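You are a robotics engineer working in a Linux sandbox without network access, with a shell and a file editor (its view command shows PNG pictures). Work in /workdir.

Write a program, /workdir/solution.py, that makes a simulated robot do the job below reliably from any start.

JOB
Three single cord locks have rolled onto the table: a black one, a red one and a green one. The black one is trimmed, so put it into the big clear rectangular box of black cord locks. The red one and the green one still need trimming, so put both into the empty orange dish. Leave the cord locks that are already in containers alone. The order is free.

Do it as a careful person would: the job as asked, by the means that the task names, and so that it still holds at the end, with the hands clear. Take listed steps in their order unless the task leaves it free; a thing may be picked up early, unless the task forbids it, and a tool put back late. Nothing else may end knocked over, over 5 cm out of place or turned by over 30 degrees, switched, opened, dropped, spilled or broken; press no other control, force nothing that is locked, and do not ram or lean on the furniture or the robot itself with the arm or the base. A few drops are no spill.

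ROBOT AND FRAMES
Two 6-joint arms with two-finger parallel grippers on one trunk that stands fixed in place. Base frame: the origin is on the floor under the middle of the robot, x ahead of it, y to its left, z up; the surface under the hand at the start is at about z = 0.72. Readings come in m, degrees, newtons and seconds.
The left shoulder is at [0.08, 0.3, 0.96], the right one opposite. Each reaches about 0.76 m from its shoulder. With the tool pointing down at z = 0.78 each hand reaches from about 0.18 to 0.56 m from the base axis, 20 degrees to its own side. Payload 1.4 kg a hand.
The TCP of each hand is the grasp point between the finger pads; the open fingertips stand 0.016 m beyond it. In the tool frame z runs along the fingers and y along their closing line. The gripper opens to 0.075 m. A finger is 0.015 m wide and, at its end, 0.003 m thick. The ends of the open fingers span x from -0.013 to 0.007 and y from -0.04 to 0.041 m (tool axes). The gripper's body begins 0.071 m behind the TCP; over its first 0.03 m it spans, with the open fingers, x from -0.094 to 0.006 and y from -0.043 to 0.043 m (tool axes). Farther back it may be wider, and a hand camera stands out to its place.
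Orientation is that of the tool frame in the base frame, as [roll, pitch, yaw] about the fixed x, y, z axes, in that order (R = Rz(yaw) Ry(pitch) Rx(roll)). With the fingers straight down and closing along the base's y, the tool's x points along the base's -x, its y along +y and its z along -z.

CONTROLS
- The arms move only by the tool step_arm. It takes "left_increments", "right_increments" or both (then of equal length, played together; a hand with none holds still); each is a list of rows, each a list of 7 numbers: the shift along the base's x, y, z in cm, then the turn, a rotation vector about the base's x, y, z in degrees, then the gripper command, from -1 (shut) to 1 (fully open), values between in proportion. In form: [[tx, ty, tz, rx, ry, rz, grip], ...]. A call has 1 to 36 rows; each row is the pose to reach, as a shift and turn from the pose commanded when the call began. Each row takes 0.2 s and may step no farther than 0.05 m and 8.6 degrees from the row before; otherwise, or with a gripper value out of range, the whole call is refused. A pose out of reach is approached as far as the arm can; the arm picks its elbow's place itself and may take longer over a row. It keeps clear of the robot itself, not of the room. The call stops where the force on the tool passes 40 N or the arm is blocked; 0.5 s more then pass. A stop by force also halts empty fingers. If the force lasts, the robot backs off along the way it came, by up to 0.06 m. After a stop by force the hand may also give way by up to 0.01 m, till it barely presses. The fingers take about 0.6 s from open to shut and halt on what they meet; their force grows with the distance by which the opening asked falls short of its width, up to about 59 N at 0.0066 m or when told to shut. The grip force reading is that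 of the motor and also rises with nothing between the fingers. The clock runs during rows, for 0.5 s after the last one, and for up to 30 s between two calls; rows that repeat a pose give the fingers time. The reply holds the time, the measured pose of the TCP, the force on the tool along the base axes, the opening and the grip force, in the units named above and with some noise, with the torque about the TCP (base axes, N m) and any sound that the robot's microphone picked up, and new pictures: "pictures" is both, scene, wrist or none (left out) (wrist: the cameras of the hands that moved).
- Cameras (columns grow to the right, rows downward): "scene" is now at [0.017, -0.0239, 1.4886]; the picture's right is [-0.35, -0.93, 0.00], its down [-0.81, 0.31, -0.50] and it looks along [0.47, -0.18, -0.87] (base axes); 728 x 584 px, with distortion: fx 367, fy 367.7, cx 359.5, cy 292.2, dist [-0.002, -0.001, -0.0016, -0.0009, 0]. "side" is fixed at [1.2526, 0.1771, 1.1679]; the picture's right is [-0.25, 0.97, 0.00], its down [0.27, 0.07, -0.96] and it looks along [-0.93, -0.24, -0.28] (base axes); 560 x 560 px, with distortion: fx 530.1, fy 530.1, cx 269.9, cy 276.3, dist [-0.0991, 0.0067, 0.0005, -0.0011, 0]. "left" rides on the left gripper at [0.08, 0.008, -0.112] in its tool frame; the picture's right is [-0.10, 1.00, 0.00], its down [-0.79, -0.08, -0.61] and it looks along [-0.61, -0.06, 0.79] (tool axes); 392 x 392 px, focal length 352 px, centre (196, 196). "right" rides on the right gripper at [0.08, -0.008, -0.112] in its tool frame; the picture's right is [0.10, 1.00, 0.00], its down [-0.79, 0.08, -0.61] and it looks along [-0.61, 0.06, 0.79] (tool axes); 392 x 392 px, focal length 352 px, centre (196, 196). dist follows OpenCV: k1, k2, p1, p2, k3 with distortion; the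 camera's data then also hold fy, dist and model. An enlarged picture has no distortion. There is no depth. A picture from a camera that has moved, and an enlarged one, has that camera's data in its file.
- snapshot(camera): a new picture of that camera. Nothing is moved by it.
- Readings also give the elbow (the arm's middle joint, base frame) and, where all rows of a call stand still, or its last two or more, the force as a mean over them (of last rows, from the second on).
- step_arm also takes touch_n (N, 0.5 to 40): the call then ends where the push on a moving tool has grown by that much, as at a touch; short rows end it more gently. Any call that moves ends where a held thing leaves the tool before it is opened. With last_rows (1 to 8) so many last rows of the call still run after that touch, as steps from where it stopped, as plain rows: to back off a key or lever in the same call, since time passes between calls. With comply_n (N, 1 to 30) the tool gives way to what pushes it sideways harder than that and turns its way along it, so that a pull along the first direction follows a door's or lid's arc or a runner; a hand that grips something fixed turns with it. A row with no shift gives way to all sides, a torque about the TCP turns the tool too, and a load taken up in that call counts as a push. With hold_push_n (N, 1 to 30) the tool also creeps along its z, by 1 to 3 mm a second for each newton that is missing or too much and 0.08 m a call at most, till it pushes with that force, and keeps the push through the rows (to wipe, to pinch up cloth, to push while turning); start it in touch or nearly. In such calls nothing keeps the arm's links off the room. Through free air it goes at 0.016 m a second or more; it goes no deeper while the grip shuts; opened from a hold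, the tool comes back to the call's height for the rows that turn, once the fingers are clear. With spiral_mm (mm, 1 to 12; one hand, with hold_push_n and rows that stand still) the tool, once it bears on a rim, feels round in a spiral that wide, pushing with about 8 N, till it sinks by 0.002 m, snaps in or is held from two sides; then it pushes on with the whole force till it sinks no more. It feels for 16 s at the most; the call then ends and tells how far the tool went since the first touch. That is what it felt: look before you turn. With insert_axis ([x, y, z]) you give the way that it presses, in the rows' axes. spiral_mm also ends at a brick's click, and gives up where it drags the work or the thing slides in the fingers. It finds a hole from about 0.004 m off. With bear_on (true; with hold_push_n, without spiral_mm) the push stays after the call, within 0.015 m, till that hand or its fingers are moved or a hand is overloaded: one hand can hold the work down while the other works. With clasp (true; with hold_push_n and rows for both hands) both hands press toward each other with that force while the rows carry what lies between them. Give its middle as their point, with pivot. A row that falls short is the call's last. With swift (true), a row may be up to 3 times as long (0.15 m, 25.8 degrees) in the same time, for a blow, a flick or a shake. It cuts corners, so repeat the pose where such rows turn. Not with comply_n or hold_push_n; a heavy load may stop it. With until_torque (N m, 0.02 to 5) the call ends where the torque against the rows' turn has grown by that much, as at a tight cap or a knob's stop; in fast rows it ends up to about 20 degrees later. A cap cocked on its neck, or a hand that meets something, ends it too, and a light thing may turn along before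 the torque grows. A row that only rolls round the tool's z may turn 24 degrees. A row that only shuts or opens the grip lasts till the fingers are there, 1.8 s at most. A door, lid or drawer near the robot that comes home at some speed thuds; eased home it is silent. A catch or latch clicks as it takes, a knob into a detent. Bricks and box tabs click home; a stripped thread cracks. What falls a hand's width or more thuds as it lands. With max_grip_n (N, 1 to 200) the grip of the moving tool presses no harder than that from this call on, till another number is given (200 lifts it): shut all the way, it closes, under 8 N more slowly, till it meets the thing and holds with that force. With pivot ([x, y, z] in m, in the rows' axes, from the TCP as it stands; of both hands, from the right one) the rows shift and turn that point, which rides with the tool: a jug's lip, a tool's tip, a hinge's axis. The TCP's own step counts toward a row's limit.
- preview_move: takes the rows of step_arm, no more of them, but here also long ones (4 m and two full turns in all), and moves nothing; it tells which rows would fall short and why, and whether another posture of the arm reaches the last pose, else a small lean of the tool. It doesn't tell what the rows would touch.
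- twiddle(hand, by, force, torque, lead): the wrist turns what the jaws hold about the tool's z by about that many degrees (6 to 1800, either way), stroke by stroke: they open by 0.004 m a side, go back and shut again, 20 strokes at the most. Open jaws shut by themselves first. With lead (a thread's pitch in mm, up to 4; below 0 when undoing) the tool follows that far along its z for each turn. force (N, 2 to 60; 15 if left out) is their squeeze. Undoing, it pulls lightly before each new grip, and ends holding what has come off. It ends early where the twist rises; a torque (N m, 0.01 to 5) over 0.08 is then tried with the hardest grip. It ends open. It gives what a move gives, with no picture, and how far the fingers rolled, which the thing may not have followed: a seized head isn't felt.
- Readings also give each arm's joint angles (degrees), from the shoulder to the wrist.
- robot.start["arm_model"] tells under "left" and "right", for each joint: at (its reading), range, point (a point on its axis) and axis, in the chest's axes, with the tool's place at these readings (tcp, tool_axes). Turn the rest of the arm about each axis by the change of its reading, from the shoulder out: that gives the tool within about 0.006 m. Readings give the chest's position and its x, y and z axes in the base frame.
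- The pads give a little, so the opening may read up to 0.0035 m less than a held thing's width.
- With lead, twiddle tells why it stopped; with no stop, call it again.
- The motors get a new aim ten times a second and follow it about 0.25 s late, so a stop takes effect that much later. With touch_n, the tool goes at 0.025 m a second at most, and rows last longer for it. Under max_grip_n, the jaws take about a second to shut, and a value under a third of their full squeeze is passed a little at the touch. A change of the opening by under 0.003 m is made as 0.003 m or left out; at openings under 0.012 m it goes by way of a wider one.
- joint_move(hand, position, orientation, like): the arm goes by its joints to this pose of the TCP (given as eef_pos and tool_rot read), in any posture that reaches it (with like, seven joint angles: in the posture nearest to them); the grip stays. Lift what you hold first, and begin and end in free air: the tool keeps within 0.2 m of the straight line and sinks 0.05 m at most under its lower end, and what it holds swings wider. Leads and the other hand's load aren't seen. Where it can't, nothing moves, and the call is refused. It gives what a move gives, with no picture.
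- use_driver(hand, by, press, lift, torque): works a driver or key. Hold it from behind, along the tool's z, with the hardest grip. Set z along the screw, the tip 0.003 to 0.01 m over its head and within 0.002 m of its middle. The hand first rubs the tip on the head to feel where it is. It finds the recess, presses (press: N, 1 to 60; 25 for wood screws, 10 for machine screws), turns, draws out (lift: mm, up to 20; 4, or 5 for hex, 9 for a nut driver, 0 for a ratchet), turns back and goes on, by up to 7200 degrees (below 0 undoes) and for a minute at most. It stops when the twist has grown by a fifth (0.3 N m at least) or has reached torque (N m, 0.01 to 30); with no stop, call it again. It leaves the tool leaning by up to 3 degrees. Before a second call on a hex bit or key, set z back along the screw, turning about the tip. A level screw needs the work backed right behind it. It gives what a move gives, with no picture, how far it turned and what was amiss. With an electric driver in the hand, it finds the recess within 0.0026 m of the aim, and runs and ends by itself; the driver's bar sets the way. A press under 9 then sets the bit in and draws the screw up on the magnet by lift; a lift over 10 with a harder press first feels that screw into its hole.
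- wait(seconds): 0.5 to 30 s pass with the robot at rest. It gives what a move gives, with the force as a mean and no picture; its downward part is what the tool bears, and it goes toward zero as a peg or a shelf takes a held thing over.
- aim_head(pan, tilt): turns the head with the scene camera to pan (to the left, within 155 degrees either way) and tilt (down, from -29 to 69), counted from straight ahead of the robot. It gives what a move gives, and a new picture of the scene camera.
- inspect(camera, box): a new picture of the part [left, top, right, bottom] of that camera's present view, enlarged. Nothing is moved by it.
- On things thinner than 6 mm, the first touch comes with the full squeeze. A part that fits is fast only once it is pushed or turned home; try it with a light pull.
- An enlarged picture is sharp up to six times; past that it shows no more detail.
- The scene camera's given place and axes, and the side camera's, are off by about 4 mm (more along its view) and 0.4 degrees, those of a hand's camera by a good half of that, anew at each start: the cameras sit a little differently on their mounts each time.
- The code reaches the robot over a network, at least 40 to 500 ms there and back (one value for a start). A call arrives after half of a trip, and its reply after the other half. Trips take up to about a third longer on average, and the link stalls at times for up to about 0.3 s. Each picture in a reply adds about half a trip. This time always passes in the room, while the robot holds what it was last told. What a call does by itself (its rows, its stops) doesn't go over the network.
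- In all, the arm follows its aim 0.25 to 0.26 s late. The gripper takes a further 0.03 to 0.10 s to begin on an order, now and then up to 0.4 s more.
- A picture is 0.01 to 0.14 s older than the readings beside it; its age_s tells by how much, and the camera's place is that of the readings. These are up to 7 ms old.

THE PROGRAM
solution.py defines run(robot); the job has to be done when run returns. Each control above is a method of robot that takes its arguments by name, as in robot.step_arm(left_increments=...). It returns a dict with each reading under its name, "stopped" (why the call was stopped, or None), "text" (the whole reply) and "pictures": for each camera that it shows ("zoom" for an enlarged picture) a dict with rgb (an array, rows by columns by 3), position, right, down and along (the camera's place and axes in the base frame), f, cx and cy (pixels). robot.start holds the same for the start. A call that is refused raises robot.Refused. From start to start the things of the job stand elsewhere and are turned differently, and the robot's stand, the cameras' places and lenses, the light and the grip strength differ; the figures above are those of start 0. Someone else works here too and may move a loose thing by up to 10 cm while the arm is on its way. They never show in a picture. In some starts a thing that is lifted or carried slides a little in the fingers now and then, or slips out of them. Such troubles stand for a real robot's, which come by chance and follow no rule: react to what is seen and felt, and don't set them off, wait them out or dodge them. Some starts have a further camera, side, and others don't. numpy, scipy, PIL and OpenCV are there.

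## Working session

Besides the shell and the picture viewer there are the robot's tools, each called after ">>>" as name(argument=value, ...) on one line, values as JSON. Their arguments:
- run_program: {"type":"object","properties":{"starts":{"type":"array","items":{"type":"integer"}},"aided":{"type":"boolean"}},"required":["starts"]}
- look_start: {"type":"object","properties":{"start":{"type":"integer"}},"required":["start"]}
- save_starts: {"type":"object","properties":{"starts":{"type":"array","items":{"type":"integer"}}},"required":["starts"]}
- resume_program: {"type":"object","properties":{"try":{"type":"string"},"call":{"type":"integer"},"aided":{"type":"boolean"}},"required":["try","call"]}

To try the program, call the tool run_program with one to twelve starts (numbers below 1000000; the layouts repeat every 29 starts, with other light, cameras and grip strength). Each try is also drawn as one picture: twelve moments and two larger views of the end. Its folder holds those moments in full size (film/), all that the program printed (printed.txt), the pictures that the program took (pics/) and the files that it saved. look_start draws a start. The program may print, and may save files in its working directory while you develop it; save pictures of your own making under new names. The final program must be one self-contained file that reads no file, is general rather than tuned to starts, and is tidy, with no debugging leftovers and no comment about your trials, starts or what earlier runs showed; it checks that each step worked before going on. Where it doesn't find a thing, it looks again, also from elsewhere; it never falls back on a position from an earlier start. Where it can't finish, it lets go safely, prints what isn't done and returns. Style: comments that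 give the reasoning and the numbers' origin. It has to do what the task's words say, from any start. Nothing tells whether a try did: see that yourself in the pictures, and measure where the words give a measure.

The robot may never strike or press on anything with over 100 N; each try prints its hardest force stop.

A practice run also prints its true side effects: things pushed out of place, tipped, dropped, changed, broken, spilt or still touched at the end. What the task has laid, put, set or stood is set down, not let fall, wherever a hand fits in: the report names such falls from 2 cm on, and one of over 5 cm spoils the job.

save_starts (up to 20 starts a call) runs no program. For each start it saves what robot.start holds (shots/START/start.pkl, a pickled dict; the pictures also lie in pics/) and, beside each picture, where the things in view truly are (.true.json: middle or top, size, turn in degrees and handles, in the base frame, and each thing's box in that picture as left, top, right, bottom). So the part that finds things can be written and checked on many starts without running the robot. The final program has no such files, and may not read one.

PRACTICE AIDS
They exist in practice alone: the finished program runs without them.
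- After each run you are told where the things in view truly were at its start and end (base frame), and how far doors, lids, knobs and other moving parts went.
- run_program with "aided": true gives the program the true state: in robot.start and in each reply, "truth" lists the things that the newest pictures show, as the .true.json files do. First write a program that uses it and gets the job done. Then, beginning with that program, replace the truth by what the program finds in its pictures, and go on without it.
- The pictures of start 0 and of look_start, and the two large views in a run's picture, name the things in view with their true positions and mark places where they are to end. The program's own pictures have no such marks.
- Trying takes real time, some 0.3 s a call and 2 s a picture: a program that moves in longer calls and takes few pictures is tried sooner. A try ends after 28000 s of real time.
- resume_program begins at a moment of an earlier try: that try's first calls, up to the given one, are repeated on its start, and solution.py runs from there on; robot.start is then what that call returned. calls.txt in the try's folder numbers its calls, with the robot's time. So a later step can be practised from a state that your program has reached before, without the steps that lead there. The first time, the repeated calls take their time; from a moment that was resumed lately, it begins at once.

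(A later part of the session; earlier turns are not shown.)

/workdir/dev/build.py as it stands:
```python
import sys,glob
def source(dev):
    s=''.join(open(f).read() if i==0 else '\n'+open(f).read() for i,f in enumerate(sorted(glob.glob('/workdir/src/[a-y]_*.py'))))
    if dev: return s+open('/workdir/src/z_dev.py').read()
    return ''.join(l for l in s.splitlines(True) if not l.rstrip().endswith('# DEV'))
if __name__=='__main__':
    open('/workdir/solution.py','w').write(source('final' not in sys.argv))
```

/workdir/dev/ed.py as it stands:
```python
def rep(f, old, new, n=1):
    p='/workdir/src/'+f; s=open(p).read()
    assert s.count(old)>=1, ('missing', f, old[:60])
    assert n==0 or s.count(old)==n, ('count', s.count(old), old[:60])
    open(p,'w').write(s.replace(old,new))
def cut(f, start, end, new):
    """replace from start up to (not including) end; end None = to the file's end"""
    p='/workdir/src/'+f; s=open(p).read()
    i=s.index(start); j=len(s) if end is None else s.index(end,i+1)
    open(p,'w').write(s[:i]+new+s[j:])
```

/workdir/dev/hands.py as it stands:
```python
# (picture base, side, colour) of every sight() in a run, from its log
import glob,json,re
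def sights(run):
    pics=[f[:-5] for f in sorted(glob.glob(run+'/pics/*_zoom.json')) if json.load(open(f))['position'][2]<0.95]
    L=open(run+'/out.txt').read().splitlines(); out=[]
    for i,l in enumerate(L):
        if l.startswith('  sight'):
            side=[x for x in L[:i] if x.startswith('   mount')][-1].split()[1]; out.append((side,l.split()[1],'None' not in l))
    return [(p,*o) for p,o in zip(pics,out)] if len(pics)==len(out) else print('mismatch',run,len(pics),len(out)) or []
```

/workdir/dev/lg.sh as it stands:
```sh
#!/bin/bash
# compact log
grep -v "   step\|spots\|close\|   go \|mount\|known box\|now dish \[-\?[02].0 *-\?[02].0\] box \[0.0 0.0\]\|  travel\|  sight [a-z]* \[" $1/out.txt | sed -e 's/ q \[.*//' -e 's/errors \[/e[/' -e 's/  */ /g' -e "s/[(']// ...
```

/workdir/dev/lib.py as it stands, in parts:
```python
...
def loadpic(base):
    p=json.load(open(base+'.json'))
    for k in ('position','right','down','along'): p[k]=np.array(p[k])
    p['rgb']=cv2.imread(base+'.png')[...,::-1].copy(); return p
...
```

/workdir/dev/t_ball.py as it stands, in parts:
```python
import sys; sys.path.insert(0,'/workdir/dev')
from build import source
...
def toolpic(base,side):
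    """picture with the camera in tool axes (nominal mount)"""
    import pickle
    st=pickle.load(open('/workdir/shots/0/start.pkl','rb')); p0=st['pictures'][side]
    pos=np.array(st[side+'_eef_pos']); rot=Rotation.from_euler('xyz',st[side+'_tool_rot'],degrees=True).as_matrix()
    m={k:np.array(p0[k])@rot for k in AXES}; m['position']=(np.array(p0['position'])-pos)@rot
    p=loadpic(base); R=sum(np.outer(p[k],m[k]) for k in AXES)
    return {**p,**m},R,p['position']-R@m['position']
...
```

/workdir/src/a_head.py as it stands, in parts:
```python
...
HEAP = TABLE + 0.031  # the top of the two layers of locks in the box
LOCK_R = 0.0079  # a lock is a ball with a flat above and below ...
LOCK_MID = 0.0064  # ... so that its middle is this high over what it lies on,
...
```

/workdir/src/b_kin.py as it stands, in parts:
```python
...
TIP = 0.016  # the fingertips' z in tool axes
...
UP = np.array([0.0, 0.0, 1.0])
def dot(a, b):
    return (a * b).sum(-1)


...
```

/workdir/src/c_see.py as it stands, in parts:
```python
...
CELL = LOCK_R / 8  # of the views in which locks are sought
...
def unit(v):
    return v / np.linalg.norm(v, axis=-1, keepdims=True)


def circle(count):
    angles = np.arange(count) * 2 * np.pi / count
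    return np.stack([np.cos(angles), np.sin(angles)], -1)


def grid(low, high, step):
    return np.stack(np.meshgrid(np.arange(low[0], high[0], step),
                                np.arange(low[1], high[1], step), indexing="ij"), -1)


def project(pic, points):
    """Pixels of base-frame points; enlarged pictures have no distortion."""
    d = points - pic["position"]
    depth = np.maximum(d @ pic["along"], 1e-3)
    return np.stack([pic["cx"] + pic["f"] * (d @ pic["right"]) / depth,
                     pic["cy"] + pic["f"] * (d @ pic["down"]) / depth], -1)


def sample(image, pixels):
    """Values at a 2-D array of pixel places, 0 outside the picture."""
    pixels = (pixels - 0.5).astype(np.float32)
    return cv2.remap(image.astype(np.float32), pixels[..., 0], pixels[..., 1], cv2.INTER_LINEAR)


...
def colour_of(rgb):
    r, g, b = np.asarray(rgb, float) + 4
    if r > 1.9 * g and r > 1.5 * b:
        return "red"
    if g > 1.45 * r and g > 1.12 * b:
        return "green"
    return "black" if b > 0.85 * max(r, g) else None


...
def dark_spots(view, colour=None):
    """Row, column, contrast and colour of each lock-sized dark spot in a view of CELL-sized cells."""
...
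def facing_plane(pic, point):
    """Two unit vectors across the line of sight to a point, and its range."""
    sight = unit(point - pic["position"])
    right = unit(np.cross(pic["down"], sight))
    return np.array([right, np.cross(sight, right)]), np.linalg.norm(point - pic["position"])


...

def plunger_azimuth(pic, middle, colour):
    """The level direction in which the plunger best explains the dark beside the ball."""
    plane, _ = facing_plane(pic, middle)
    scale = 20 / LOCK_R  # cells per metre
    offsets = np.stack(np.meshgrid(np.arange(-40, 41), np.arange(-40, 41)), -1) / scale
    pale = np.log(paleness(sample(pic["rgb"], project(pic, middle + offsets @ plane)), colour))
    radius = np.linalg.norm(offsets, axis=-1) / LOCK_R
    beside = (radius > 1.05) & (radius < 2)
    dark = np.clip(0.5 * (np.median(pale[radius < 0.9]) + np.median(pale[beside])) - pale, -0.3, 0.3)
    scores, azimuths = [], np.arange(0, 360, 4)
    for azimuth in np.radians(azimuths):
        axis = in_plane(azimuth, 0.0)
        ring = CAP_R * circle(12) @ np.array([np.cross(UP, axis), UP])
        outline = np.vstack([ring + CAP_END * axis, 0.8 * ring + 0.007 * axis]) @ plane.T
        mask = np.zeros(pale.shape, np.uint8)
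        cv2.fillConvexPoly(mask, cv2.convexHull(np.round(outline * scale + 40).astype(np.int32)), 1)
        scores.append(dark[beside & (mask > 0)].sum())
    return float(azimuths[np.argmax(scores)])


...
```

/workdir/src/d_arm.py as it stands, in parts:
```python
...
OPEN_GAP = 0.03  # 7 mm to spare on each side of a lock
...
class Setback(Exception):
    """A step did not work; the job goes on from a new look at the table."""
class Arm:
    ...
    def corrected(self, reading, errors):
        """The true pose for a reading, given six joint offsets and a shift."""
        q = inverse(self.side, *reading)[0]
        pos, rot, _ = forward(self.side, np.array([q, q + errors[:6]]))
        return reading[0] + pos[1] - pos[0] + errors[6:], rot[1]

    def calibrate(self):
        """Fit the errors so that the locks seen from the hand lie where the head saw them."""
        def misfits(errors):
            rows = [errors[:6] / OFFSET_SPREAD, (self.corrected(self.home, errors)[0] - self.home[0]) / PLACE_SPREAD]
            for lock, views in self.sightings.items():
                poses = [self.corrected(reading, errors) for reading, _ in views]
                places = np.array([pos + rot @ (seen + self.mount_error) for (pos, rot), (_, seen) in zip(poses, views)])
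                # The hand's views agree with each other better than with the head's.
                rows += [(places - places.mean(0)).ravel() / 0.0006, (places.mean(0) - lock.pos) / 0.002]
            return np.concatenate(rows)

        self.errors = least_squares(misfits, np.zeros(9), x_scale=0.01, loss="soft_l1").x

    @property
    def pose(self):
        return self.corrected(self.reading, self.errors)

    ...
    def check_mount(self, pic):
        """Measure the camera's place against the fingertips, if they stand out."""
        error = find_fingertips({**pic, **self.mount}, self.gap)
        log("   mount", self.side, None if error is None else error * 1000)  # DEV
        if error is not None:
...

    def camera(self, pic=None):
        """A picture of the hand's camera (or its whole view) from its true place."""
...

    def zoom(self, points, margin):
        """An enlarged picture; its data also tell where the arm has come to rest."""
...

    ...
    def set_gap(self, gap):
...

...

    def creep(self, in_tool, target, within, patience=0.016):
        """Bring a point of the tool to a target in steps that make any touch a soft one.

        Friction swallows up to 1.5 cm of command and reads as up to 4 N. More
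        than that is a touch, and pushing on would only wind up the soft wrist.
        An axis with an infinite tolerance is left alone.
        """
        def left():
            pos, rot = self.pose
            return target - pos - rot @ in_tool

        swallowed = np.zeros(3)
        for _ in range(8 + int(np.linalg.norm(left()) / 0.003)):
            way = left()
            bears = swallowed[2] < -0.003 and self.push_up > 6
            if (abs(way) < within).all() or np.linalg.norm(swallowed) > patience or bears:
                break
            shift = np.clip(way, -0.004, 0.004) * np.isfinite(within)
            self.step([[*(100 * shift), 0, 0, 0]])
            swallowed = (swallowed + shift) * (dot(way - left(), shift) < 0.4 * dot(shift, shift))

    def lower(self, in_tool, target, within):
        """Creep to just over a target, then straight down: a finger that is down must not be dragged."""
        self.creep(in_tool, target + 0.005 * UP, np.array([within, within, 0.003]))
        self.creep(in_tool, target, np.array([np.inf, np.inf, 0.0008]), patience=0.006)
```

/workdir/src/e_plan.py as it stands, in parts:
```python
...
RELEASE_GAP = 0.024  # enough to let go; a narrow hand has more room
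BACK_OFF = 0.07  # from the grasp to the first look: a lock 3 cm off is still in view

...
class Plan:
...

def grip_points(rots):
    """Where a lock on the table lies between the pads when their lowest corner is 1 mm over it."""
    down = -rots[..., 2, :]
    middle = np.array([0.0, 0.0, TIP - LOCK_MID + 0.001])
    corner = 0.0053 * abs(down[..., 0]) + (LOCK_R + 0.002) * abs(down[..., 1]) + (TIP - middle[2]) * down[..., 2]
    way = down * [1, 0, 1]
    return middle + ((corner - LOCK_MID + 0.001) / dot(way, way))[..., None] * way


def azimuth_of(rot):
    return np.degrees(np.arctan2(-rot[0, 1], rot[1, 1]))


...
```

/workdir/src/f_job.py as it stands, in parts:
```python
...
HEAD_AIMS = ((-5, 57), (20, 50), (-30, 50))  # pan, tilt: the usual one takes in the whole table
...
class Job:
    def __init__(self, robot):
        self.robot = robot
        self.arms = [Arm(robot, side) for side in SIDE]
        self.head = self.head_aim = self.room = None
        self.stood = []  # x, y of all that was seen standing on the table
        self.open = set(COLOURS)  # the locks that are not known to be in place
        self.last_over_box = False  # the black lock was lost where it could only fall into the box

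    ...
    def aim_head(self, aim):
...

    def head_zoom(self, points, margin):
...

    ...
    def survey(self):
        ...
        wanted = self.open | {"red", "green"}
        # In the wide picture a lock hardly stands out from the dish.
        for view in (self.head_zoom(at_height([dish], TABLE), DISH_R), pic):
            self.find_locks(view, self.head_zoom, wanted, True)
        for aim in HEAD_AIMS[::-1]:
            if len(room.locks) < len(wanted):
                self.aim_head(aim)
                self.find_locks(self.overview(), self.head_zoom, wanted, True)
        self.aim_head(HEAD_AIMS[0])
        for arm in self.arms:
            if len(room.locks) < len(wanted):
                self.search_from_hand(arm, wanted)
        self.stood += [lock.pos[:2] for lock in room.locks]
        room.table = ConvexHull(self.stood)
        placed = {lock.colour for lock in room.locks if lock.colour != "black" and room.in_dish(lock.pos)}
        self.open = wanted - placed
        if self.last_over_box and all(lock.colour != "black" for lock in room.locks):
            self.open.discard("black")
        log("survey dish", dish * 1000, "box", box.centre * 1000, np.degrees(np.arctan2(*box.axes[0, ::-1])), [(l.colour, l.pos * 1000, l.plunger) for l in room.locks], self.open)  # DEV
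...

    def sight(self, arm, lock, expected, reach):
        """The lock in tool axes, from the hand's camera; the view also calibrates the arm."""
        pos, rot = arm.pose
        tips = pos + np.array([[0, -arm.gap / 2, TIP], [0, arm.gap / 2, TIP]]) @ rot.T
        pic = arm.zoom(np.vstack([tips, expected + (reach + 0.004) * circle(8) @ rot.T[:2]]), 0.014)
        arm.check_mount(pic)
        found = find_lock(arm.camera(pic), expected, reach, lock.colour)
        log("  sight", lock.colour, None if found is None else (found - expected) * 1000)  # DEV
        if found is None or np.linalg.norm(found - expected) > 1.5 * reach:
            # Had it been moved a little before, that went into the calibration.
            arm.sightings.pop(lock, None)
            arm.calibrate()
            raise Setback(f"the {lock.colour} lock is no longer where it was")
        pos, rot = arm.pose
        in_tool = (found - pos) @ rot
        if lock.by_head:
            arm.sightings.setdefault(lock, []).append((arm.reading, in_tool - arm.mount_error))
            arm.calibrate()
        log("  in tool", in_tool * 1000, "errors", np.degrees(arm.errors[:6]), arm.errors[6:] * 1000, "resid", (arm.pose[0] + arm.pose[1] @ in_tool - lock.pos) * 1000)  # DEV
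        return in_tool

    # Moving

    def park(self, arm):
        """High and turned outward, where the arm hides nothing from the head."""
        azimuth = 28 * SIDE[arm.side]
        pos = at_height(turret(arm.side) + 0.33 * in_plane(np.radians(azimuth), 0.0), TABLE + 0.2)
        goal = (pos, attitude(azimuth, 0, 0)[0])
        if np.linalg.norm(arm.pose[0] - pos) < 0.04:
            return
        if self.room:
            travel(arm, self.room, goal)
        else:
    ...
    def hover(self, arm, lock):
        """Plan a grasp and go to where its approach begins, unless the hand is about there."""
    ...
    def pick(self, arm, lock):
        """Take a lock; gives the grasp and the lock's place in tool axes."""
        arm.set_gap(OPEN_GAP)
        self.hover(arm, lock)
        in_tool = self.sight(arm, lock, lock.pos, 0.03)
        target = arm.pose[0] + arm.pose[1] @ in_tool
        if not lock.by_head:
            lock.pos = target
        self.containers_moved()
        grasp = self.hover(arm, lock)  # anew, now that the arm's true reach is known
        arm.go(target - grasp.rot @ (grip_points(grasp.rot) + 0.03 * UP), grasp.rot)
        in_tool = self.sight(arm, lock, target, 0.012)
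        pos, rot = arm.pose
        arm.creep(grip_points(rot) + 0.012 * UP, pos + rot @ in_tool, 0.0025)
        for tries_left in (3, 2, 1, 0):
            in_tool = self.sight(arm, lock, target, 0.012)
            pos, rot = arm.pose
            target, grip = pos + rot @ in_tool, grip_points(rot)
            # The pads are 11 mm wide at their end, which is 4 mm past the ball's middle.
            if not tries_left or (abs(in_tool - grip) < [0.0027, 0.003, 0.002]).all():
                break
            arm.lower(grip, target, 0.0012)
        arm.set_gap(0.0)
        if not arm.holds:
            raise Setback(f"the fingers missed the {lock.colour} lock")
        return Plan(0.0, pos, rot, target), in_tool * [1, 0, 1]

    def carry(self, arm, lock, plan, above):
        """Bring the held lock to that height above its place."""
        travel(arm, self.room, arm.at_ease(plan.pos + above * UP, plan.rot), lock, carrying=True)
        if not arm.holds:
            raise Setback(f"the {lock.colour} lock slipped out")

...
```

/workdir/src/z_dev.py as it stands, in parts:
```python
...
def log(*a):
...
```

View /tmp/a.png

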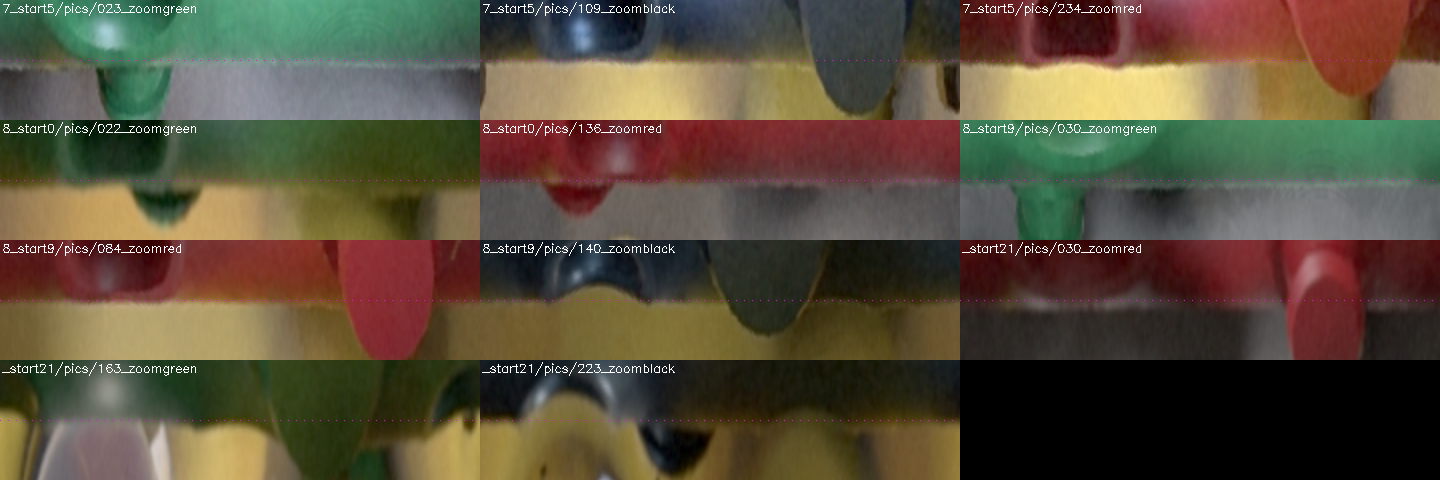

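```bash
cd /workdir && cat > /tmp/fit.py <<'E'
def fit_ball(pic, guess):
    """A lock's middle from its outline, whose size gives the range, and the share of it that shows.

    The outline is the circle with the sharpest edge all round. Colour alone
    would make it too small: the glossy rim mirrors the ground.
    """
    plane, distance = facing_plane(pic, guess)
    cells = 32  # to a radius
    patch = sample(pic["rgb"], project(pic, guess + grid((-2, -2), (2, 2), 1 / cells) @ plane * LOCK_R))
    spokes = circle(72)
    spokes = spokes[abs(spokes @ plane[:, 2]) < LOCK_MID / LOCK_R]  # the others end at a flat
    brightness = cv2.GaussianBlur(patch.mean(-1), (0, 0), 5) + 15
    best = np.array([0.0, 0.0, 1.0])  # the circle's middle and radius
    for step, blur in ((0.06, 1.5), (0.015, 0.8), (0.004, 0.8)):
        slopes = np.gradient(cv2.GaussianBlur(patch, (0, 0), blur) / brightness[..., None], axis=(0, 1))
        circles = best + step * (np.indices((13, 13, 9)).reshape(3, -1).T - [6, 6, 4])
        points = (circles[:, None, :2] + circles[:, None, 2:] * spokes + 2) * cells
        down, right = (sample(slope, points[..., ::-1] + 0.5) for slope in slopes)
        across, along = (np.linalg.norm(down * a[:, :1] + right * a[:, 1:], axis=-1)
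                         for a in (spokes, spokes[:, ::-1] * [1, -1]))
        edge = np.maximum(across - along, 0)
        i = np.log1p(edge / 0.05).mean(1).argmax()
        best = circles[i]
    sight = unit(guess + LOCK_R * best[:2] @ plane - pic["position"])
    return pic["position"] + sight * np.hypot(distance / best[2], LOCK_R), edge[i], best
E
cat > dev/t_fit.py <<'E'
import sys; sys.path.insert(0,'/workdir/dev')
from t_ball import *
from hands import sights
old_fit=fit_ball
exec(open('/tmp/fit.py').read())
ims=[]
for run in sys.argv[1:]:
    for base,side,col,ok in sights('/workdir/runs/'+run)[:22]:
        p=loadpic(base); _,R,pos=toolpic(base,side)
        c=unit(p['along']+(p['rgb'].shape[1]/2-p['cx'])/p['f']*p['right']+(p['rgb'].shape[0]/2-p['cy'])/p['f']*p['down'])
        close=(pos[2]<0.77); g=pos+R@[0,0,0.022 if close else 0.09]; reach=0.02 if close else 0.05
        half=reach+2*LOCK_R; cells=g+grid((-half,-half),(half,half),CELL)@facing_plane(p,g)[0]
        v=sample(p['rgb'],project(p,cells)); sp=[s for s in dark_spots(v,col) if np.linalg.norm(cells[s[0],s[1]]-g)<reach and v[s[0],s[1]].sum()>0]
        if not sp: print(base[-20:],col,'no spot'); continue
        s=max(sp,key=lambda s:s[2]); g=cells[s[0],s[1]]; core=v[s[0]-4:s[0]+5,s[1]-4:s[1]+5].mean((0,1))
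        b,edge,best=fit_ball(p,g); b,edge,best=fit_ball(p,b); o=old_fit(p,g,col)
        d=np.linalg.norm(b-p['position'])
        print(base[-19:-5].replace('pics/',''),col[0],s[3],core.astype(int),'c%.1f'%s[2],'d%.0f'%(d*1000),'old %s'%(None if o is None else round((np.linalg.norm(o-p['position'])/d-1)*100,1)),'q',np.percentile(edge*100,[25,50]).round().astype(int))
        pl,_=facing_plane(p,b); im=sample(p['rgb'],project(p,b+grid((-1.7,-1.7),(1.7,1.7),1/40).transpose(1,0,2)@pl*LOCK_R))
        im=np.clip((im/255)**0.7*290,0,255).astype(np.uint8)[...,::-1].copy()
        for q in circle(24)*40+68: im[int(round(q[1])),int(round(q[0]))]=(255,0,255)
        cv2.putText(im,base[-8:-5],(2,12),0,0.4,(255,255,255)); ims.append(im)
ims+=[0*ims[0]]*(-len(ims)%11)
cv2.imwrite('/tmp/a.png',np.vstack([np.hstack(ims[i:i+11]) for i in range(0,len(ims),11)]))
E
python3 dev/t_fit.py 018_start0 018_start9 018_start21 | sed 's/  */ /g' | paste - - | cut -c1-170
```

```text
tart0/015 g green [34 72 43] c0.9 d223 old 3.6 q [10 15]	tart0/018 g green [21 39 22] c0.7 d164 old 2.4 q [13 26]
tart0/022 g green [22 40 24] c0.7 d155 old 2.7 q [14 29]	tart0/030 g green [17 35 18] c0.7 d148 old 2.4 q [15 29]
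tart0/034 g green [17 33 17] c0.7 d147 old 3.2 q [13 29]	tart0/040 g green [21 39 23] c0.7 d148 old 2.6 q [15 29]
tart0/061 g green [33 74 44] c0.9 d209 old 3.9 q [11 16]	tart0/065 g green [25 50 30] c0.8 d167 old 1.7 q [13 22]
tart0/069 g green [24 48 30] c0.8 d157 old 2.1 q [14 25]	tart0/076 g green [28 56 36] c0.8 d147 old 1.7 q [13 20]
tart0/121 r red [130 33 37] c1.3 d217 old -0.4 q [14 16]	tart0/125 r red [97 26 29] c1.1 d174 old -0.3 q [13 18]
tart0/129 r red [99 28 32] c1.1 d167 old -1.0 q [15 18]	tart0/136 r red [95 28 32] c1.1 d152 old -0.6 q [13 20]
tart0/177 b None [21 24 19] c1.7 d210 old 1.6 q [15 22]	tart0/192 b black [18 22 19] c1.8 d210 old 1.4 q [16 22]
tart0/195 b None [13 15 11] c1.7 d171 old 0.4 q [20 29]	tart0/210 b None [19 22 18] c1.8 d209 old 1.3 q [16 22]
tart0/225 b black [16 18 15] c1.8 d210 old 1.6 q [16 23]	tart0/228 b None [13 14 9] c1.7 d170 old 0.7 q [21 28]
tart0/242 b black [15 18 15] c1.8 d209 old 1.7 q [16 23]	tart0/246 b None [11 12 9] c1.8 d170 old 0.4 q [19 28]
tart9/018 g green [27 73 44] c0.8 d220 old -0.0 q [11 12]	tart9/021 g green [28 76 46] c0.8 d169 old -0.7 q [11 12]
tart9/023 g green [28 75 46] c0.8 d166 old -2.0 q [ 9 11]	tart9/030 g green [25 68 42] c0.9 d147 old 1.0 q [ 7 11]
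tart9/076 r red [135 36 41] c1.1 d213 old 0.6 q [11 18]	tart9/079 r red [89 24 26] c1.0 d174 old -0.4 q [14 23]
tart9/084 r red [75 18 19] c1.0 d161 old -0.1 q [12 24]	tart9/091 r red [77 18 21] c1.0 d150 old 0.1 q [14 30]
tart9/132 b black [13 17 20] c1.6 d209 old 0.3 q [24 33]	tart9/135 b black [12 16 17] c1.5 d172 old 0.5 q [17 30]
tart9/140 b black [10 13 15] c1.6 d159 old 0.4 q [14 28]	tart9/146 b black [ 9 13 17] c1.6 d150 old 0.4 q [15 33]
art21/018 r red [109 30 31] c1.2 d224 old 3.7 q [10 15]	art21/021 r red [67 17 18] c1.1 d177 old -0.7 q [15 20]
art21/025 r red [69 17 18] c1.1 d167 old -1.2 q [10 16]	art21/030 r red [58 13 14] c1.1 d149 old 4.6 q [10 19]
art21/074 g green [36 76 47] c0.9 d223 old 1.5 q [ 3 20]	art21/078 g green [20 38 20] c0.7 d173 old 1.6 q [ 2 25]
art21/081 g green [16 34 17] c0.8 d162 old None q [ 2 27]	art21/089 g green [19 41 21] c0.8 d150 old 2.7 q [ 2 26]
art21/109 g green [43 81 52] c0.8 d226 old 2.5 q [12 17]	art21/113 g green [21 37 18] c0.6 d168 old 1.4 q [17 27]
art21/116 g green [15 28 11] c0.6 d165 old 1.9 q [18 29]	art21/128 g green [14 26 10] c0.6 d156 old None q [16 29]
art21/144 g green [48 89 58] c0.8 d225 old 1.3 q [13 16]	art21/147 g green [26 48 28] c0.6 d173 old 1.4 q [17 23]
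art21/156 g green [17 31 14] c0.6 d162 old 1.7 q [13 29]	art21/163 g green [14 27 12] c0.6 d153 old 2.9 q [18 27]
art21/170 g green [13 25 11] c0.6 d153 old 2.8 q [11 29]	art21/210 b black [17 21 22] c1.5 d222 old -1.1 q [16 20]
art21/213 b black [11 13 12] c1.6 d179 old -1.6 q [18 23]	art21/217 b black [ 9 11 10] c1.6 d162 old 1.4 q [20 27]
art21/223 b black [10 13 13] c1.5 d154 old -1.4 q [18 22]	art21/230 b black [ 9 12 12] c1.5 d153 old 1.5 q [14 26]
```

View /tmp/a.png

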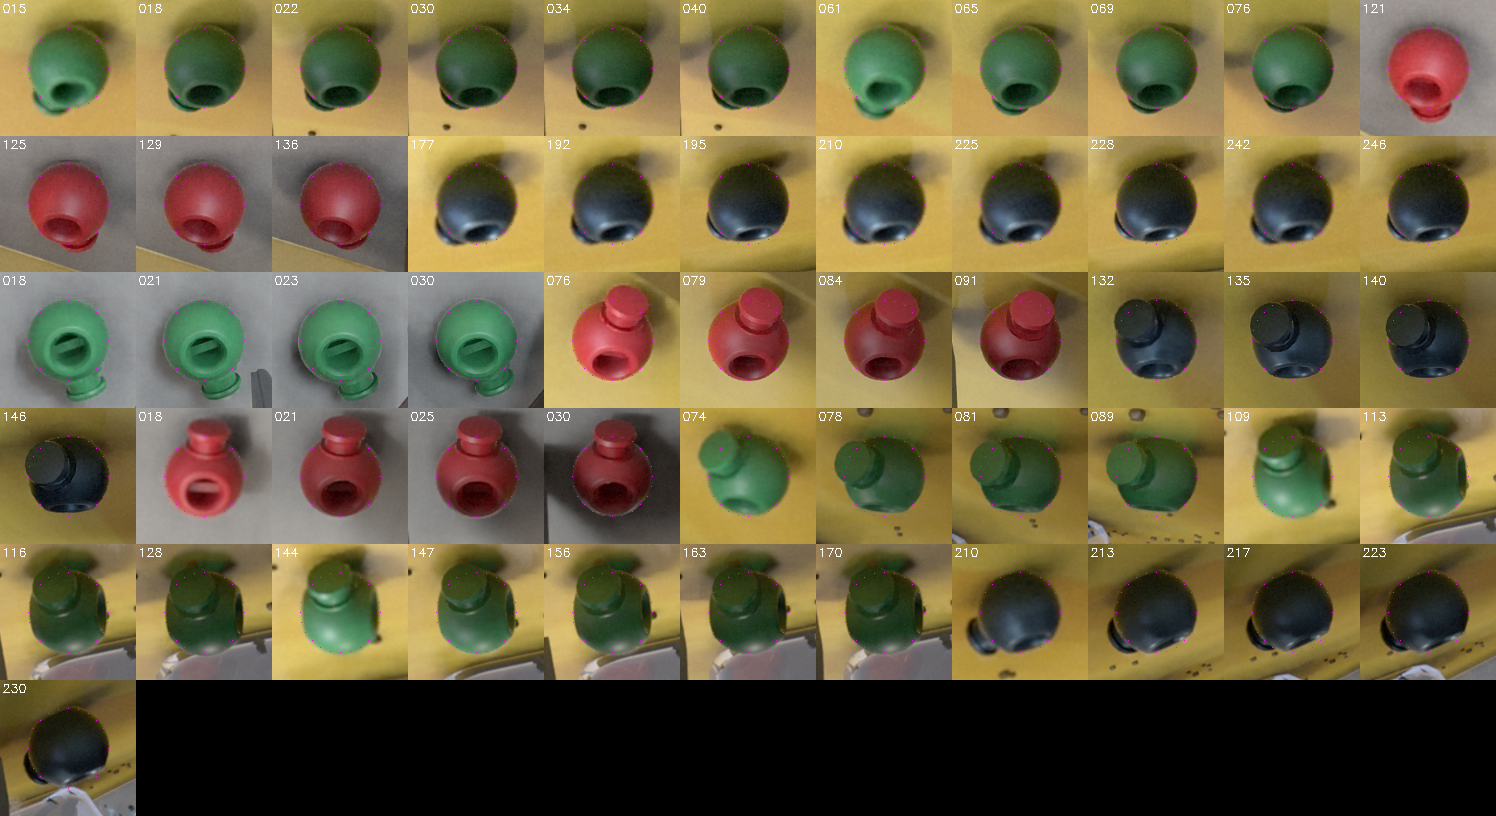

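```bash
cd /workdir && cat > dev/t_fit2.py <<'E'
import sys,glob,json; sys.path.insert(0,'/workdir/dev')
from t_ball import *
old_fit=fit_ball
exec(open('/tmp/fit.py').read())
ims=[];done=[]
for run in sorted(glob.glob('/workdir/runs/01[278]*'))+sorted(glob.glob('/workdir/runs/00*')):
    for f in sorted(glob.glob(run+'/pics/*_zoom.json')):
        j=json.load(open(f))
        if j['position'][2]<1.3 or j['f']<3000: continue
        p=loadpic(f[:-5])
        c=unit(p['along']+(p['rgb'].shape[1]/2-p['cx'])/p['f']*p['right']+(p['rgb'].shape[0]/2-p['cy'])/p['f']*p['down'])
        g=p['position']+c*(0.7264-p['position'][2])/c[2]
        if any(r==run and np.linalg.norm(g-x)<0.008 for r,x in done): continue
        done.append((run,g)); d0=np.linalg.norm(g-p['position'])
        b,edge,best=fit_ball(p,g); b=p['position']+unit(b-p['position'])*d0; b,edge,best=fit_ball(p,b)
        d=np.linalg.norm(b-p['position'])
        pl,_=facing_plane(p,b); im=sample(p['rgb'],project(p,b+grid((-1.7,-1.7),(1.7,1.7),1/30).transpose(1,0,2)@pl*LOCK_R))
        im=np.clip((im/255)**0.7*290,0,255).astype(np.uint8)[...,::-1].copy()
        for q in circle(24)*30+51: im[int(round(q[1])),int(round(q[0]))]=(255,0,255)
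        cv2.putText(im,'%.2f '%(d0/d)+' '.join('%d'%v for v in np.percentile(edge*100,[25,50])),(2,12),0,0.42,(255,255,255)); ims.append(im)
ims+=[0*ims[0]]*(-len(ims)%14)
cv2.imwrite('/tmp/a.png',np.vstack([np.hstack(ims[i:i+14]) for i in range(0,len(ims),14)]))
E
python3 dev/t_fit2.py
```

```text
(no output)
```

View /tmp/a.png

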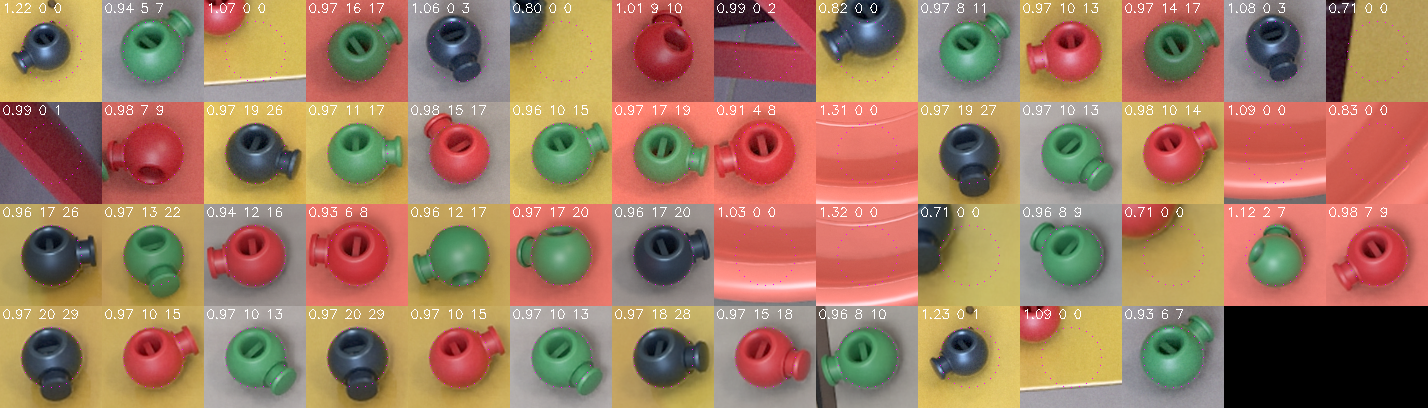

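```bash
cd /workdir && dev/lg.sh runs/018_start21 150 | sed -n '10,48p' | grep -v "^survey\|^options" | sed 's/ e\[.*//' ; grep -B16 "missed" runs/018_start21/out.txt | grep step | cut -c1-100
```

```text
 down by [ 0.4 -0.2 0.7]
 grasp left cost 9.5 spot [677.9 51.4 726.4] az -15 lean 46 incl -14 beyond -7.9 clear 16.9
 in tool [ 3.5 -1.1 93.3]
 grasp left cost 10.3 spot [677.9 51.4 726.4] az -15 lean 50 incl -7 beyond -11.9 clear 4.5
 in tool [ 0.4 0.2 35.6]
 in tool [ 2.5 0.7 25.1]
 in tool [ 4.2 1.2 13.3]
Setback: the fingers missed the green lock
 grasp left cost 3.8 spot [589.8 47.6 726.4] az -90 lean 46 incl 7 beyond -20.8 clear 21.8
 in tool [-0.9 -7.1 96.5]
 grasp left cost 3.3 spot [589.8 47.6 726.4] az -90 lean 46 incl 7 beyond -21.3 clear 21.8
 in tool [ 5.1 -1.3 31.2]
 in tool [ 0.3 -2.9 27.2]
 sight green None
Setback: the green lock is no longer where it was
 grasp left cost 3.8 spot [589.4 47.6 726.4] az -90 lean 46 incl 7 beyond -21.2 clear 21.8
 in tool [-2.8 -1.8 91.7]
 grasp left cost 3.3 spot [589.4 47.6 726.4] az -90 lean 46 incl 7 beyond -21.7 clear 21.8
 in tool [ 5.4 -0.5 39.0]
 in tool [ 3.8 -3.1 24.1]
 in tool [ 1.3 -1.5 15.0]
 in tool [ 2.2 -1.3 13.4]
 dish cost 1.0 spot [344.0 100.0 730.4] az -90 lean 35 incl 0 beyond -232.1 clear 21.6
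 down by [-0.1 0.4 0.0]
 grasp left cost 18.0 spot [727.4 89.8 726.4] az -38 lean 52 incl 14 beyond -0.8 clear 7.3
 in tool [ 9.5 0.6 88.8]
 grasp left cost 21.0 spot [727.4 89.8 726.4] az -45 lean 52 incl 21 beyond -4.7 clear 8.7
 in tool [ 1.3 0.2 37.3]
 in tool [ 4.7 0.5 25.8]
 in tool [ 8.4 0.5 13.4]
 in tool [ 5.8 -1.3 15.5]
   step left 1 [668.6  42.2 746.8] gap 0.0295 0.1 F [-13.0, 6.1, 3.9] el 52.7 
   step left 1 [672.8  40.6 746.1] gap 0.0295 0.0 F [-10.7, 4.6, 2.1] el 49.7 
   step left 1 [677.5  38.3 743.4] gap 0.0295 0.1 F [-14.3, 5.6, 4.3] el 45.7 
   step left 1 [681.5  37.0 742.5] gap 0.0295 0.0 F [-10.5, 4.2, 2.1] el 42.2 
   step left 1 [680.8  37.3 740.2] gap 0.0295 0.6 F [-13.5, 6.4, 4.2] el 42.2 
   step left 1 [681.5  36.7 740.2] gap 0.0295 0.1 F [-12.4, 5.4, 3.8] el 41.6 
   step left 1 [681.6  36.5 740.1] gap 0.0295 0.0 F [-10.7, 4.8, 4.6] el 41.6 
   step left 1 [681.9  36.4 740.1] gap 0.0295 0.1 F [-10.7, 4.5, 4.0] el 41.5 
   step left 5 [684.8  36.5 737.9] gap 0.0 0.2 F [-3.7, 2.5, 2.1] el 41.7 
```

```bash
cd /workdir && python3 - <<'E'
import sys; sys.path.insert(0,'/workdir/dev')
from ed import *
rep('a_head.py','LOCK_R = 0.0079','LOCK_R = 0.0078')
cut('c_see.py','def fit_ball','def plunger_azimuth','''def fit_ball(pic, guess):
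    """A lock's middle from its outline, whose size gives the range, or None.

    The outline is the circle with the sharpest edge all round. Colour alone
    would make it too small: the glossy rim mirrors the ground.
    """
    plane, distance = facing_plane(pic, guess)
    cells = 32  # to a radius
    patch = sample(pic["rgb"], project(pic, guess + grid((-2, -2), (2, 2), 1 / cells) @ plane * LOCK_R))
    brightness = cv2.GaussianBlur(patch.mean(-1), (0, 0), 5)[..., None] + 15
    spokes = circle(72)
    spokes = spokes[abs(spokes @ plane[:, 2]) < LOCK_MID / LOCK_R]  # the others end at a flat
    best = np.array([0.0, 0.0, 1.0])  # the circle's middle and radius
    for step, blur, count in ((0.05, 1.5, (23, 23, 9)), (0.015, 0.8, (11, 11, 9)), (0.004, 0.8, (9, 9, 9))):
        circles = best + step * (np.indices(count).reshape(3, -1).T - np.array(count) // 2)
        points = (circles[:, None, :2] + circles[:, None, 2:] * spokes + 2) * cells
        slopes = [sample(slope, points[..., ::-1] + 0.5) for slope in
                  np.gradient(cv2.GaussianBlur(patch, (0, 0), blur) / brightness, axis=(0, 1))]
        across, along = (np.linalg.norm(slopes[0] * way[:, :1] + slopes[1] * way[:, 1:], axis=-1)
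                         for way in (spokes, spokes[:, ::-1] * [1, -1]))
        edges = np.maximum(across - along, 0)
        i = np.log1p(edges / 0.05).mean(1).argmax()
        best = circles[i]
    # Locks reach 0.07 to 0.3 here, other dark things 0.03 at the most.
    if np.median(edges[i]) < 0.045:
        return None
    sight = unit(guess + LOCK_R * best[:2] @ plane - pic["position"])
    return pic["position"] + sight * np.hypot(distance / best[2], LOCK_R)


def find_lock(pic, guess, reach, colour):
    """The middle of the lock of that colour nearest to the line of sight to a point, or None."""
    half = reach + 2 * LOCK_R
    cells = guess + grid((-half, -half), (half, half), CELL) @ facing_plane(pic, guess)[0]
    spots = [cells[i, j] for i, j, _, seen in dark_spots(sample(pic["rgb"], project(pic, cells)), colour)
             if seen == colour and np.linalg.norm(cells[i, j] - guess) < reach]
    for spot in sorted(spots, key=lambda spot: np.linalg.norm(spot - guess)):
        middle = fit_ball(pic, spot)
        if middle is not None:
            return fit_ball(pic, middle)
    return None


''')
rep('c_see.py','b > 0.85 * max(r, g)','b > 0.65 * max(r, g)')
cut('d_arm.py','                poses = [self.corrected','            return np.concatenate(rows)','''                poses = [self.corrected(reading, errors) for reading, _ in views]
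                places = np.array([pos + rot @ (seen + self.mount_error) for (pos, rot), (_, seen) in zip(poses, views)])
                # The hand's views agree with each other better than with the
                # head's, and across the line of sight better than along it.
                sight = unit(poses[-1][1] @ (views[-1][1] - self.mount["position"]))
                spread = places - places.mean(0)
                spread -= 0.7 * np.outer(spread @ sight, sight)
                rows += [spread.ravel() / 0.0006, (places.mean(0) - lock.pos) / 0.002]
''')
cut('d_arm.py','    def creep(self',None,'''    def creep(self, in_tool, target, within, patience=0.016):
        """Bring a point of the tool to a target in steps that make any touch a soft one.

        Friction swallows up to 1.5 cm of command and reads as up to 4 N. More
        than that is a touch, and pushing on would only wind up the soft wrist.
        An axis with an infinite tolerance is left alone. Gives what was swallowed last.
        """
        def left():
            pos, rot = self.pose
            return target - pos - rot @ in_tool

        swallowed = np.zeros(3)
        for _ in range(8 + int(np.linalg.norm(left()) / 0.003)):
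            way = left()
            bears = swallowed[2] < -0.003 and self.push_up > 6
            if (abs(way) < within).all() or np.linalg.norm(swallowed) > patience or bears:
                break
            shift = np.clip(way, -0.004, 0.004) * np.isfinite(within)
            if way[2] > 0.003:  # up before sideways
                shift[:2] = 0
            self.step([[*(100 * shift), 0, 0, 0]])
            swallowed = (swallowed + shift) * (dot(way - left(), shift) < 0.4 * dot(shift, shift))
        return swallowed

    def lower(self, in_tool, target, within):
        """Creep to just over a target, then straight down; tells whether something was in the way.

        The push is then taken off, or the fingers would skid as they open or shut.
        """
        self.creep(in_tool, target + 0.005 * UP, np.array([within, within, 0.003]))
        swallowed = self.creep(in_tool, target, np.array([np.inf, np.inf, 0.0006]), patience=0.005)
        touched = swallowed[2] < -0.003
        if touched:
            self.step([[0, 0, 0.2 - 100 * swallowed[2], 0, 0, 0]])
        return touched
''')
cut('e_plan.py','def grip_points','def azimuth_of','''def grip_points(rots):
    """Where a lock on the table lies between the open pads when their lowest corner all but touches."""
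    down, height = -rots[..., 2, :], LOCK_MID - 0.0007
    middle = np.array([0.0, 0.0, TIP - height])
    corner = abs(down) @ np.array([0.007, OPEN_GAP / 2 + 0.002, height])
    way = down * [1, 0, 1]
    return middle + ((corner - height) / dot(way, way))[..., None] * way


''')
cut('f_job.py','    def sight(self','    # Moving','''    def sight(self, arm, lock, expected, reach):
        """The lock in tool axes, from the hand's camera; the view also calibrates the arm."""
        pos, rot = arm.pose
        tips = pos + np.array([[0, -arm.gap / 2, TIP], [0, arm.gap / 2, TIP]]) @ rot.T
        pic = arm.zoom(np.vstack([tips, expected + reach * circle(8) @ rot.T[:2]]), 0.016)
        arm.check_mount(pic)
        found = find_lock(arm.camera(pic), expected, reach, lock.colour)
        log("  sight", lock.colour, None if found is None else (found - expected) * 1000)  # DEV
        if found is None or np.linalg.norm(found - expected) > 1.5 * reach:
            raise Setback(f"the {lock.colour} lock is no longer where it was")
        pos, rot = arm.pose
        in_tool = (found - pos) @ rot
        if lock.by_head:
            arm.sightings.setdefault(lock, []).append((arm.reading, in_tool - arm.mount_error))
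            arm.calibrate()
            # Either the arm was off, or someone has moved the lock: only the head can tell.
            if np.linalg.norm(found - expected) > 0.012:
                if find_lock(self.head_zoom(lock.pos[None], 0.05), lock.pos, 0.005, lock.colour) is None:
                    raise Setback(f"the {lock.colour} lock may have been moved")
        log("  in tool", in_tool * 1000, "grip", grip_points(rot) * 1000, "errors", np.degrees(arm.errors[:6]), arm.errors[6:] * 1000, "resid", (arm.pose[0] + arm.pose[1] @ in_tool - lock.pos) * 1000)  # DEV
        return in_tool

    def drop_false_sightings(self):
        """Views of a lock that was moved during an approach would spoil the calibration."""
        if self.approach:
            arm, old = self.approach
            if all(np.linalg.norm(lock.pos - old.pos) > 0.004 for lock in self.room.locks):
                arm.sightings.pop(old, None)
                arm.calibrate()
        self.approach = None

''')
rep('f_job.py','''        self.last_over_box = False  # the''','''        self.approach = None  # the arm and the lock of a grasp that has not succeeded
        self.last_over_box = False  # the''')
rep('f_job.py','''        self.aim_head(HEAD_AIMS[0])
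        for arm''','''        self.aim_head(HEAD_AIMS[0])
        self.drop_false_sightings()
        for arm''')
rep('f_job.py','''        arm.set_gap(OPEN_GAP)
        self.hover(arm, lock)
        in_tool = self.sight(arm, lock, lock.pos, 0.03)''','''        self.approach = (arm, lock)
        arm.set_gap(OPEN_GAP)
        self.hover(arm, lock)
        in_tool = self.sight(arm, lock, lock.pos, 0.05)''')
cut('f_job.py','        for tries_left in (3, 2, 1, 0):','    def carry','''        touched = False
        for tries_left in (3, 2, 1, 0):
            in_tool = self.sight(arm, lock, target, 0.012)
            pos, rot = arm.pose
            target, grip = pos + rot @ in_tool, grip_points(rot)
            miss = rot @ (in_tool - grip)
            if touched:
                miss[2] = 0
            log("  miss", miss * 1000, touched)  # DEV
            # At the ball's height the pads reach 5 mm or more to either side.
            if not tries_left or (np.linalg.norm(miss[:2]) < 0.0025 and miss[2] > -0.0012):
                break
            touched = arm.lower(grip, pos + rot @ grip + miss, 0.0012)
        arm.set_gap(0.0)
        if not arm.holds:
            raise Setback(f"the fingers missed the {lock.colour} lock")
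        self.approach = None
        return Plan(0.0, pos, rot, target), in_tool * [1, 0, 1]

''')
rep('e_plan.py','a lock 3 cm off is still in view','a lock 5 cm off is still in view')
E
python3 dev/build.py
python3 - <<'E'
s=open('/tmp/plans.txt').read().split('== ')
import re
for b in sorted(s[1:],key=lambda b:int(b.split()[0])):
    for l in b.splitlines():
        m=re.search(r'([brg]) ([lr]) c([\d.]+) (\[.*?\]) A(\S+) L(\S+) I(\S+) b(\S+) cl(\S+) >',l)
        if m and float(m[3])>4: print(b.split()[0],m[0])
E
```

```text
3 g r c4.2 [548  -1 726] A68 L25 I0 b-15.3 cl17.5 >
7 b l c5 [606  87 726] A-82 L44 I0 b-10.2 cl21.9 >
14 b l c6.6 [737 209 726] A-8 L48 I0 b-7.6 cl14.1 >
21 g l c9.2 [683  41 726] A-15 L46 I-14 b-13.8 cl17.2 >
21 b l c17.9 [733  79 726] A-38 L52 I14 b-1.1 cl6.9 >
23 r l c4.8 [662 108 726] A-15 L40 I-7 b-31 cl27.3 >
```

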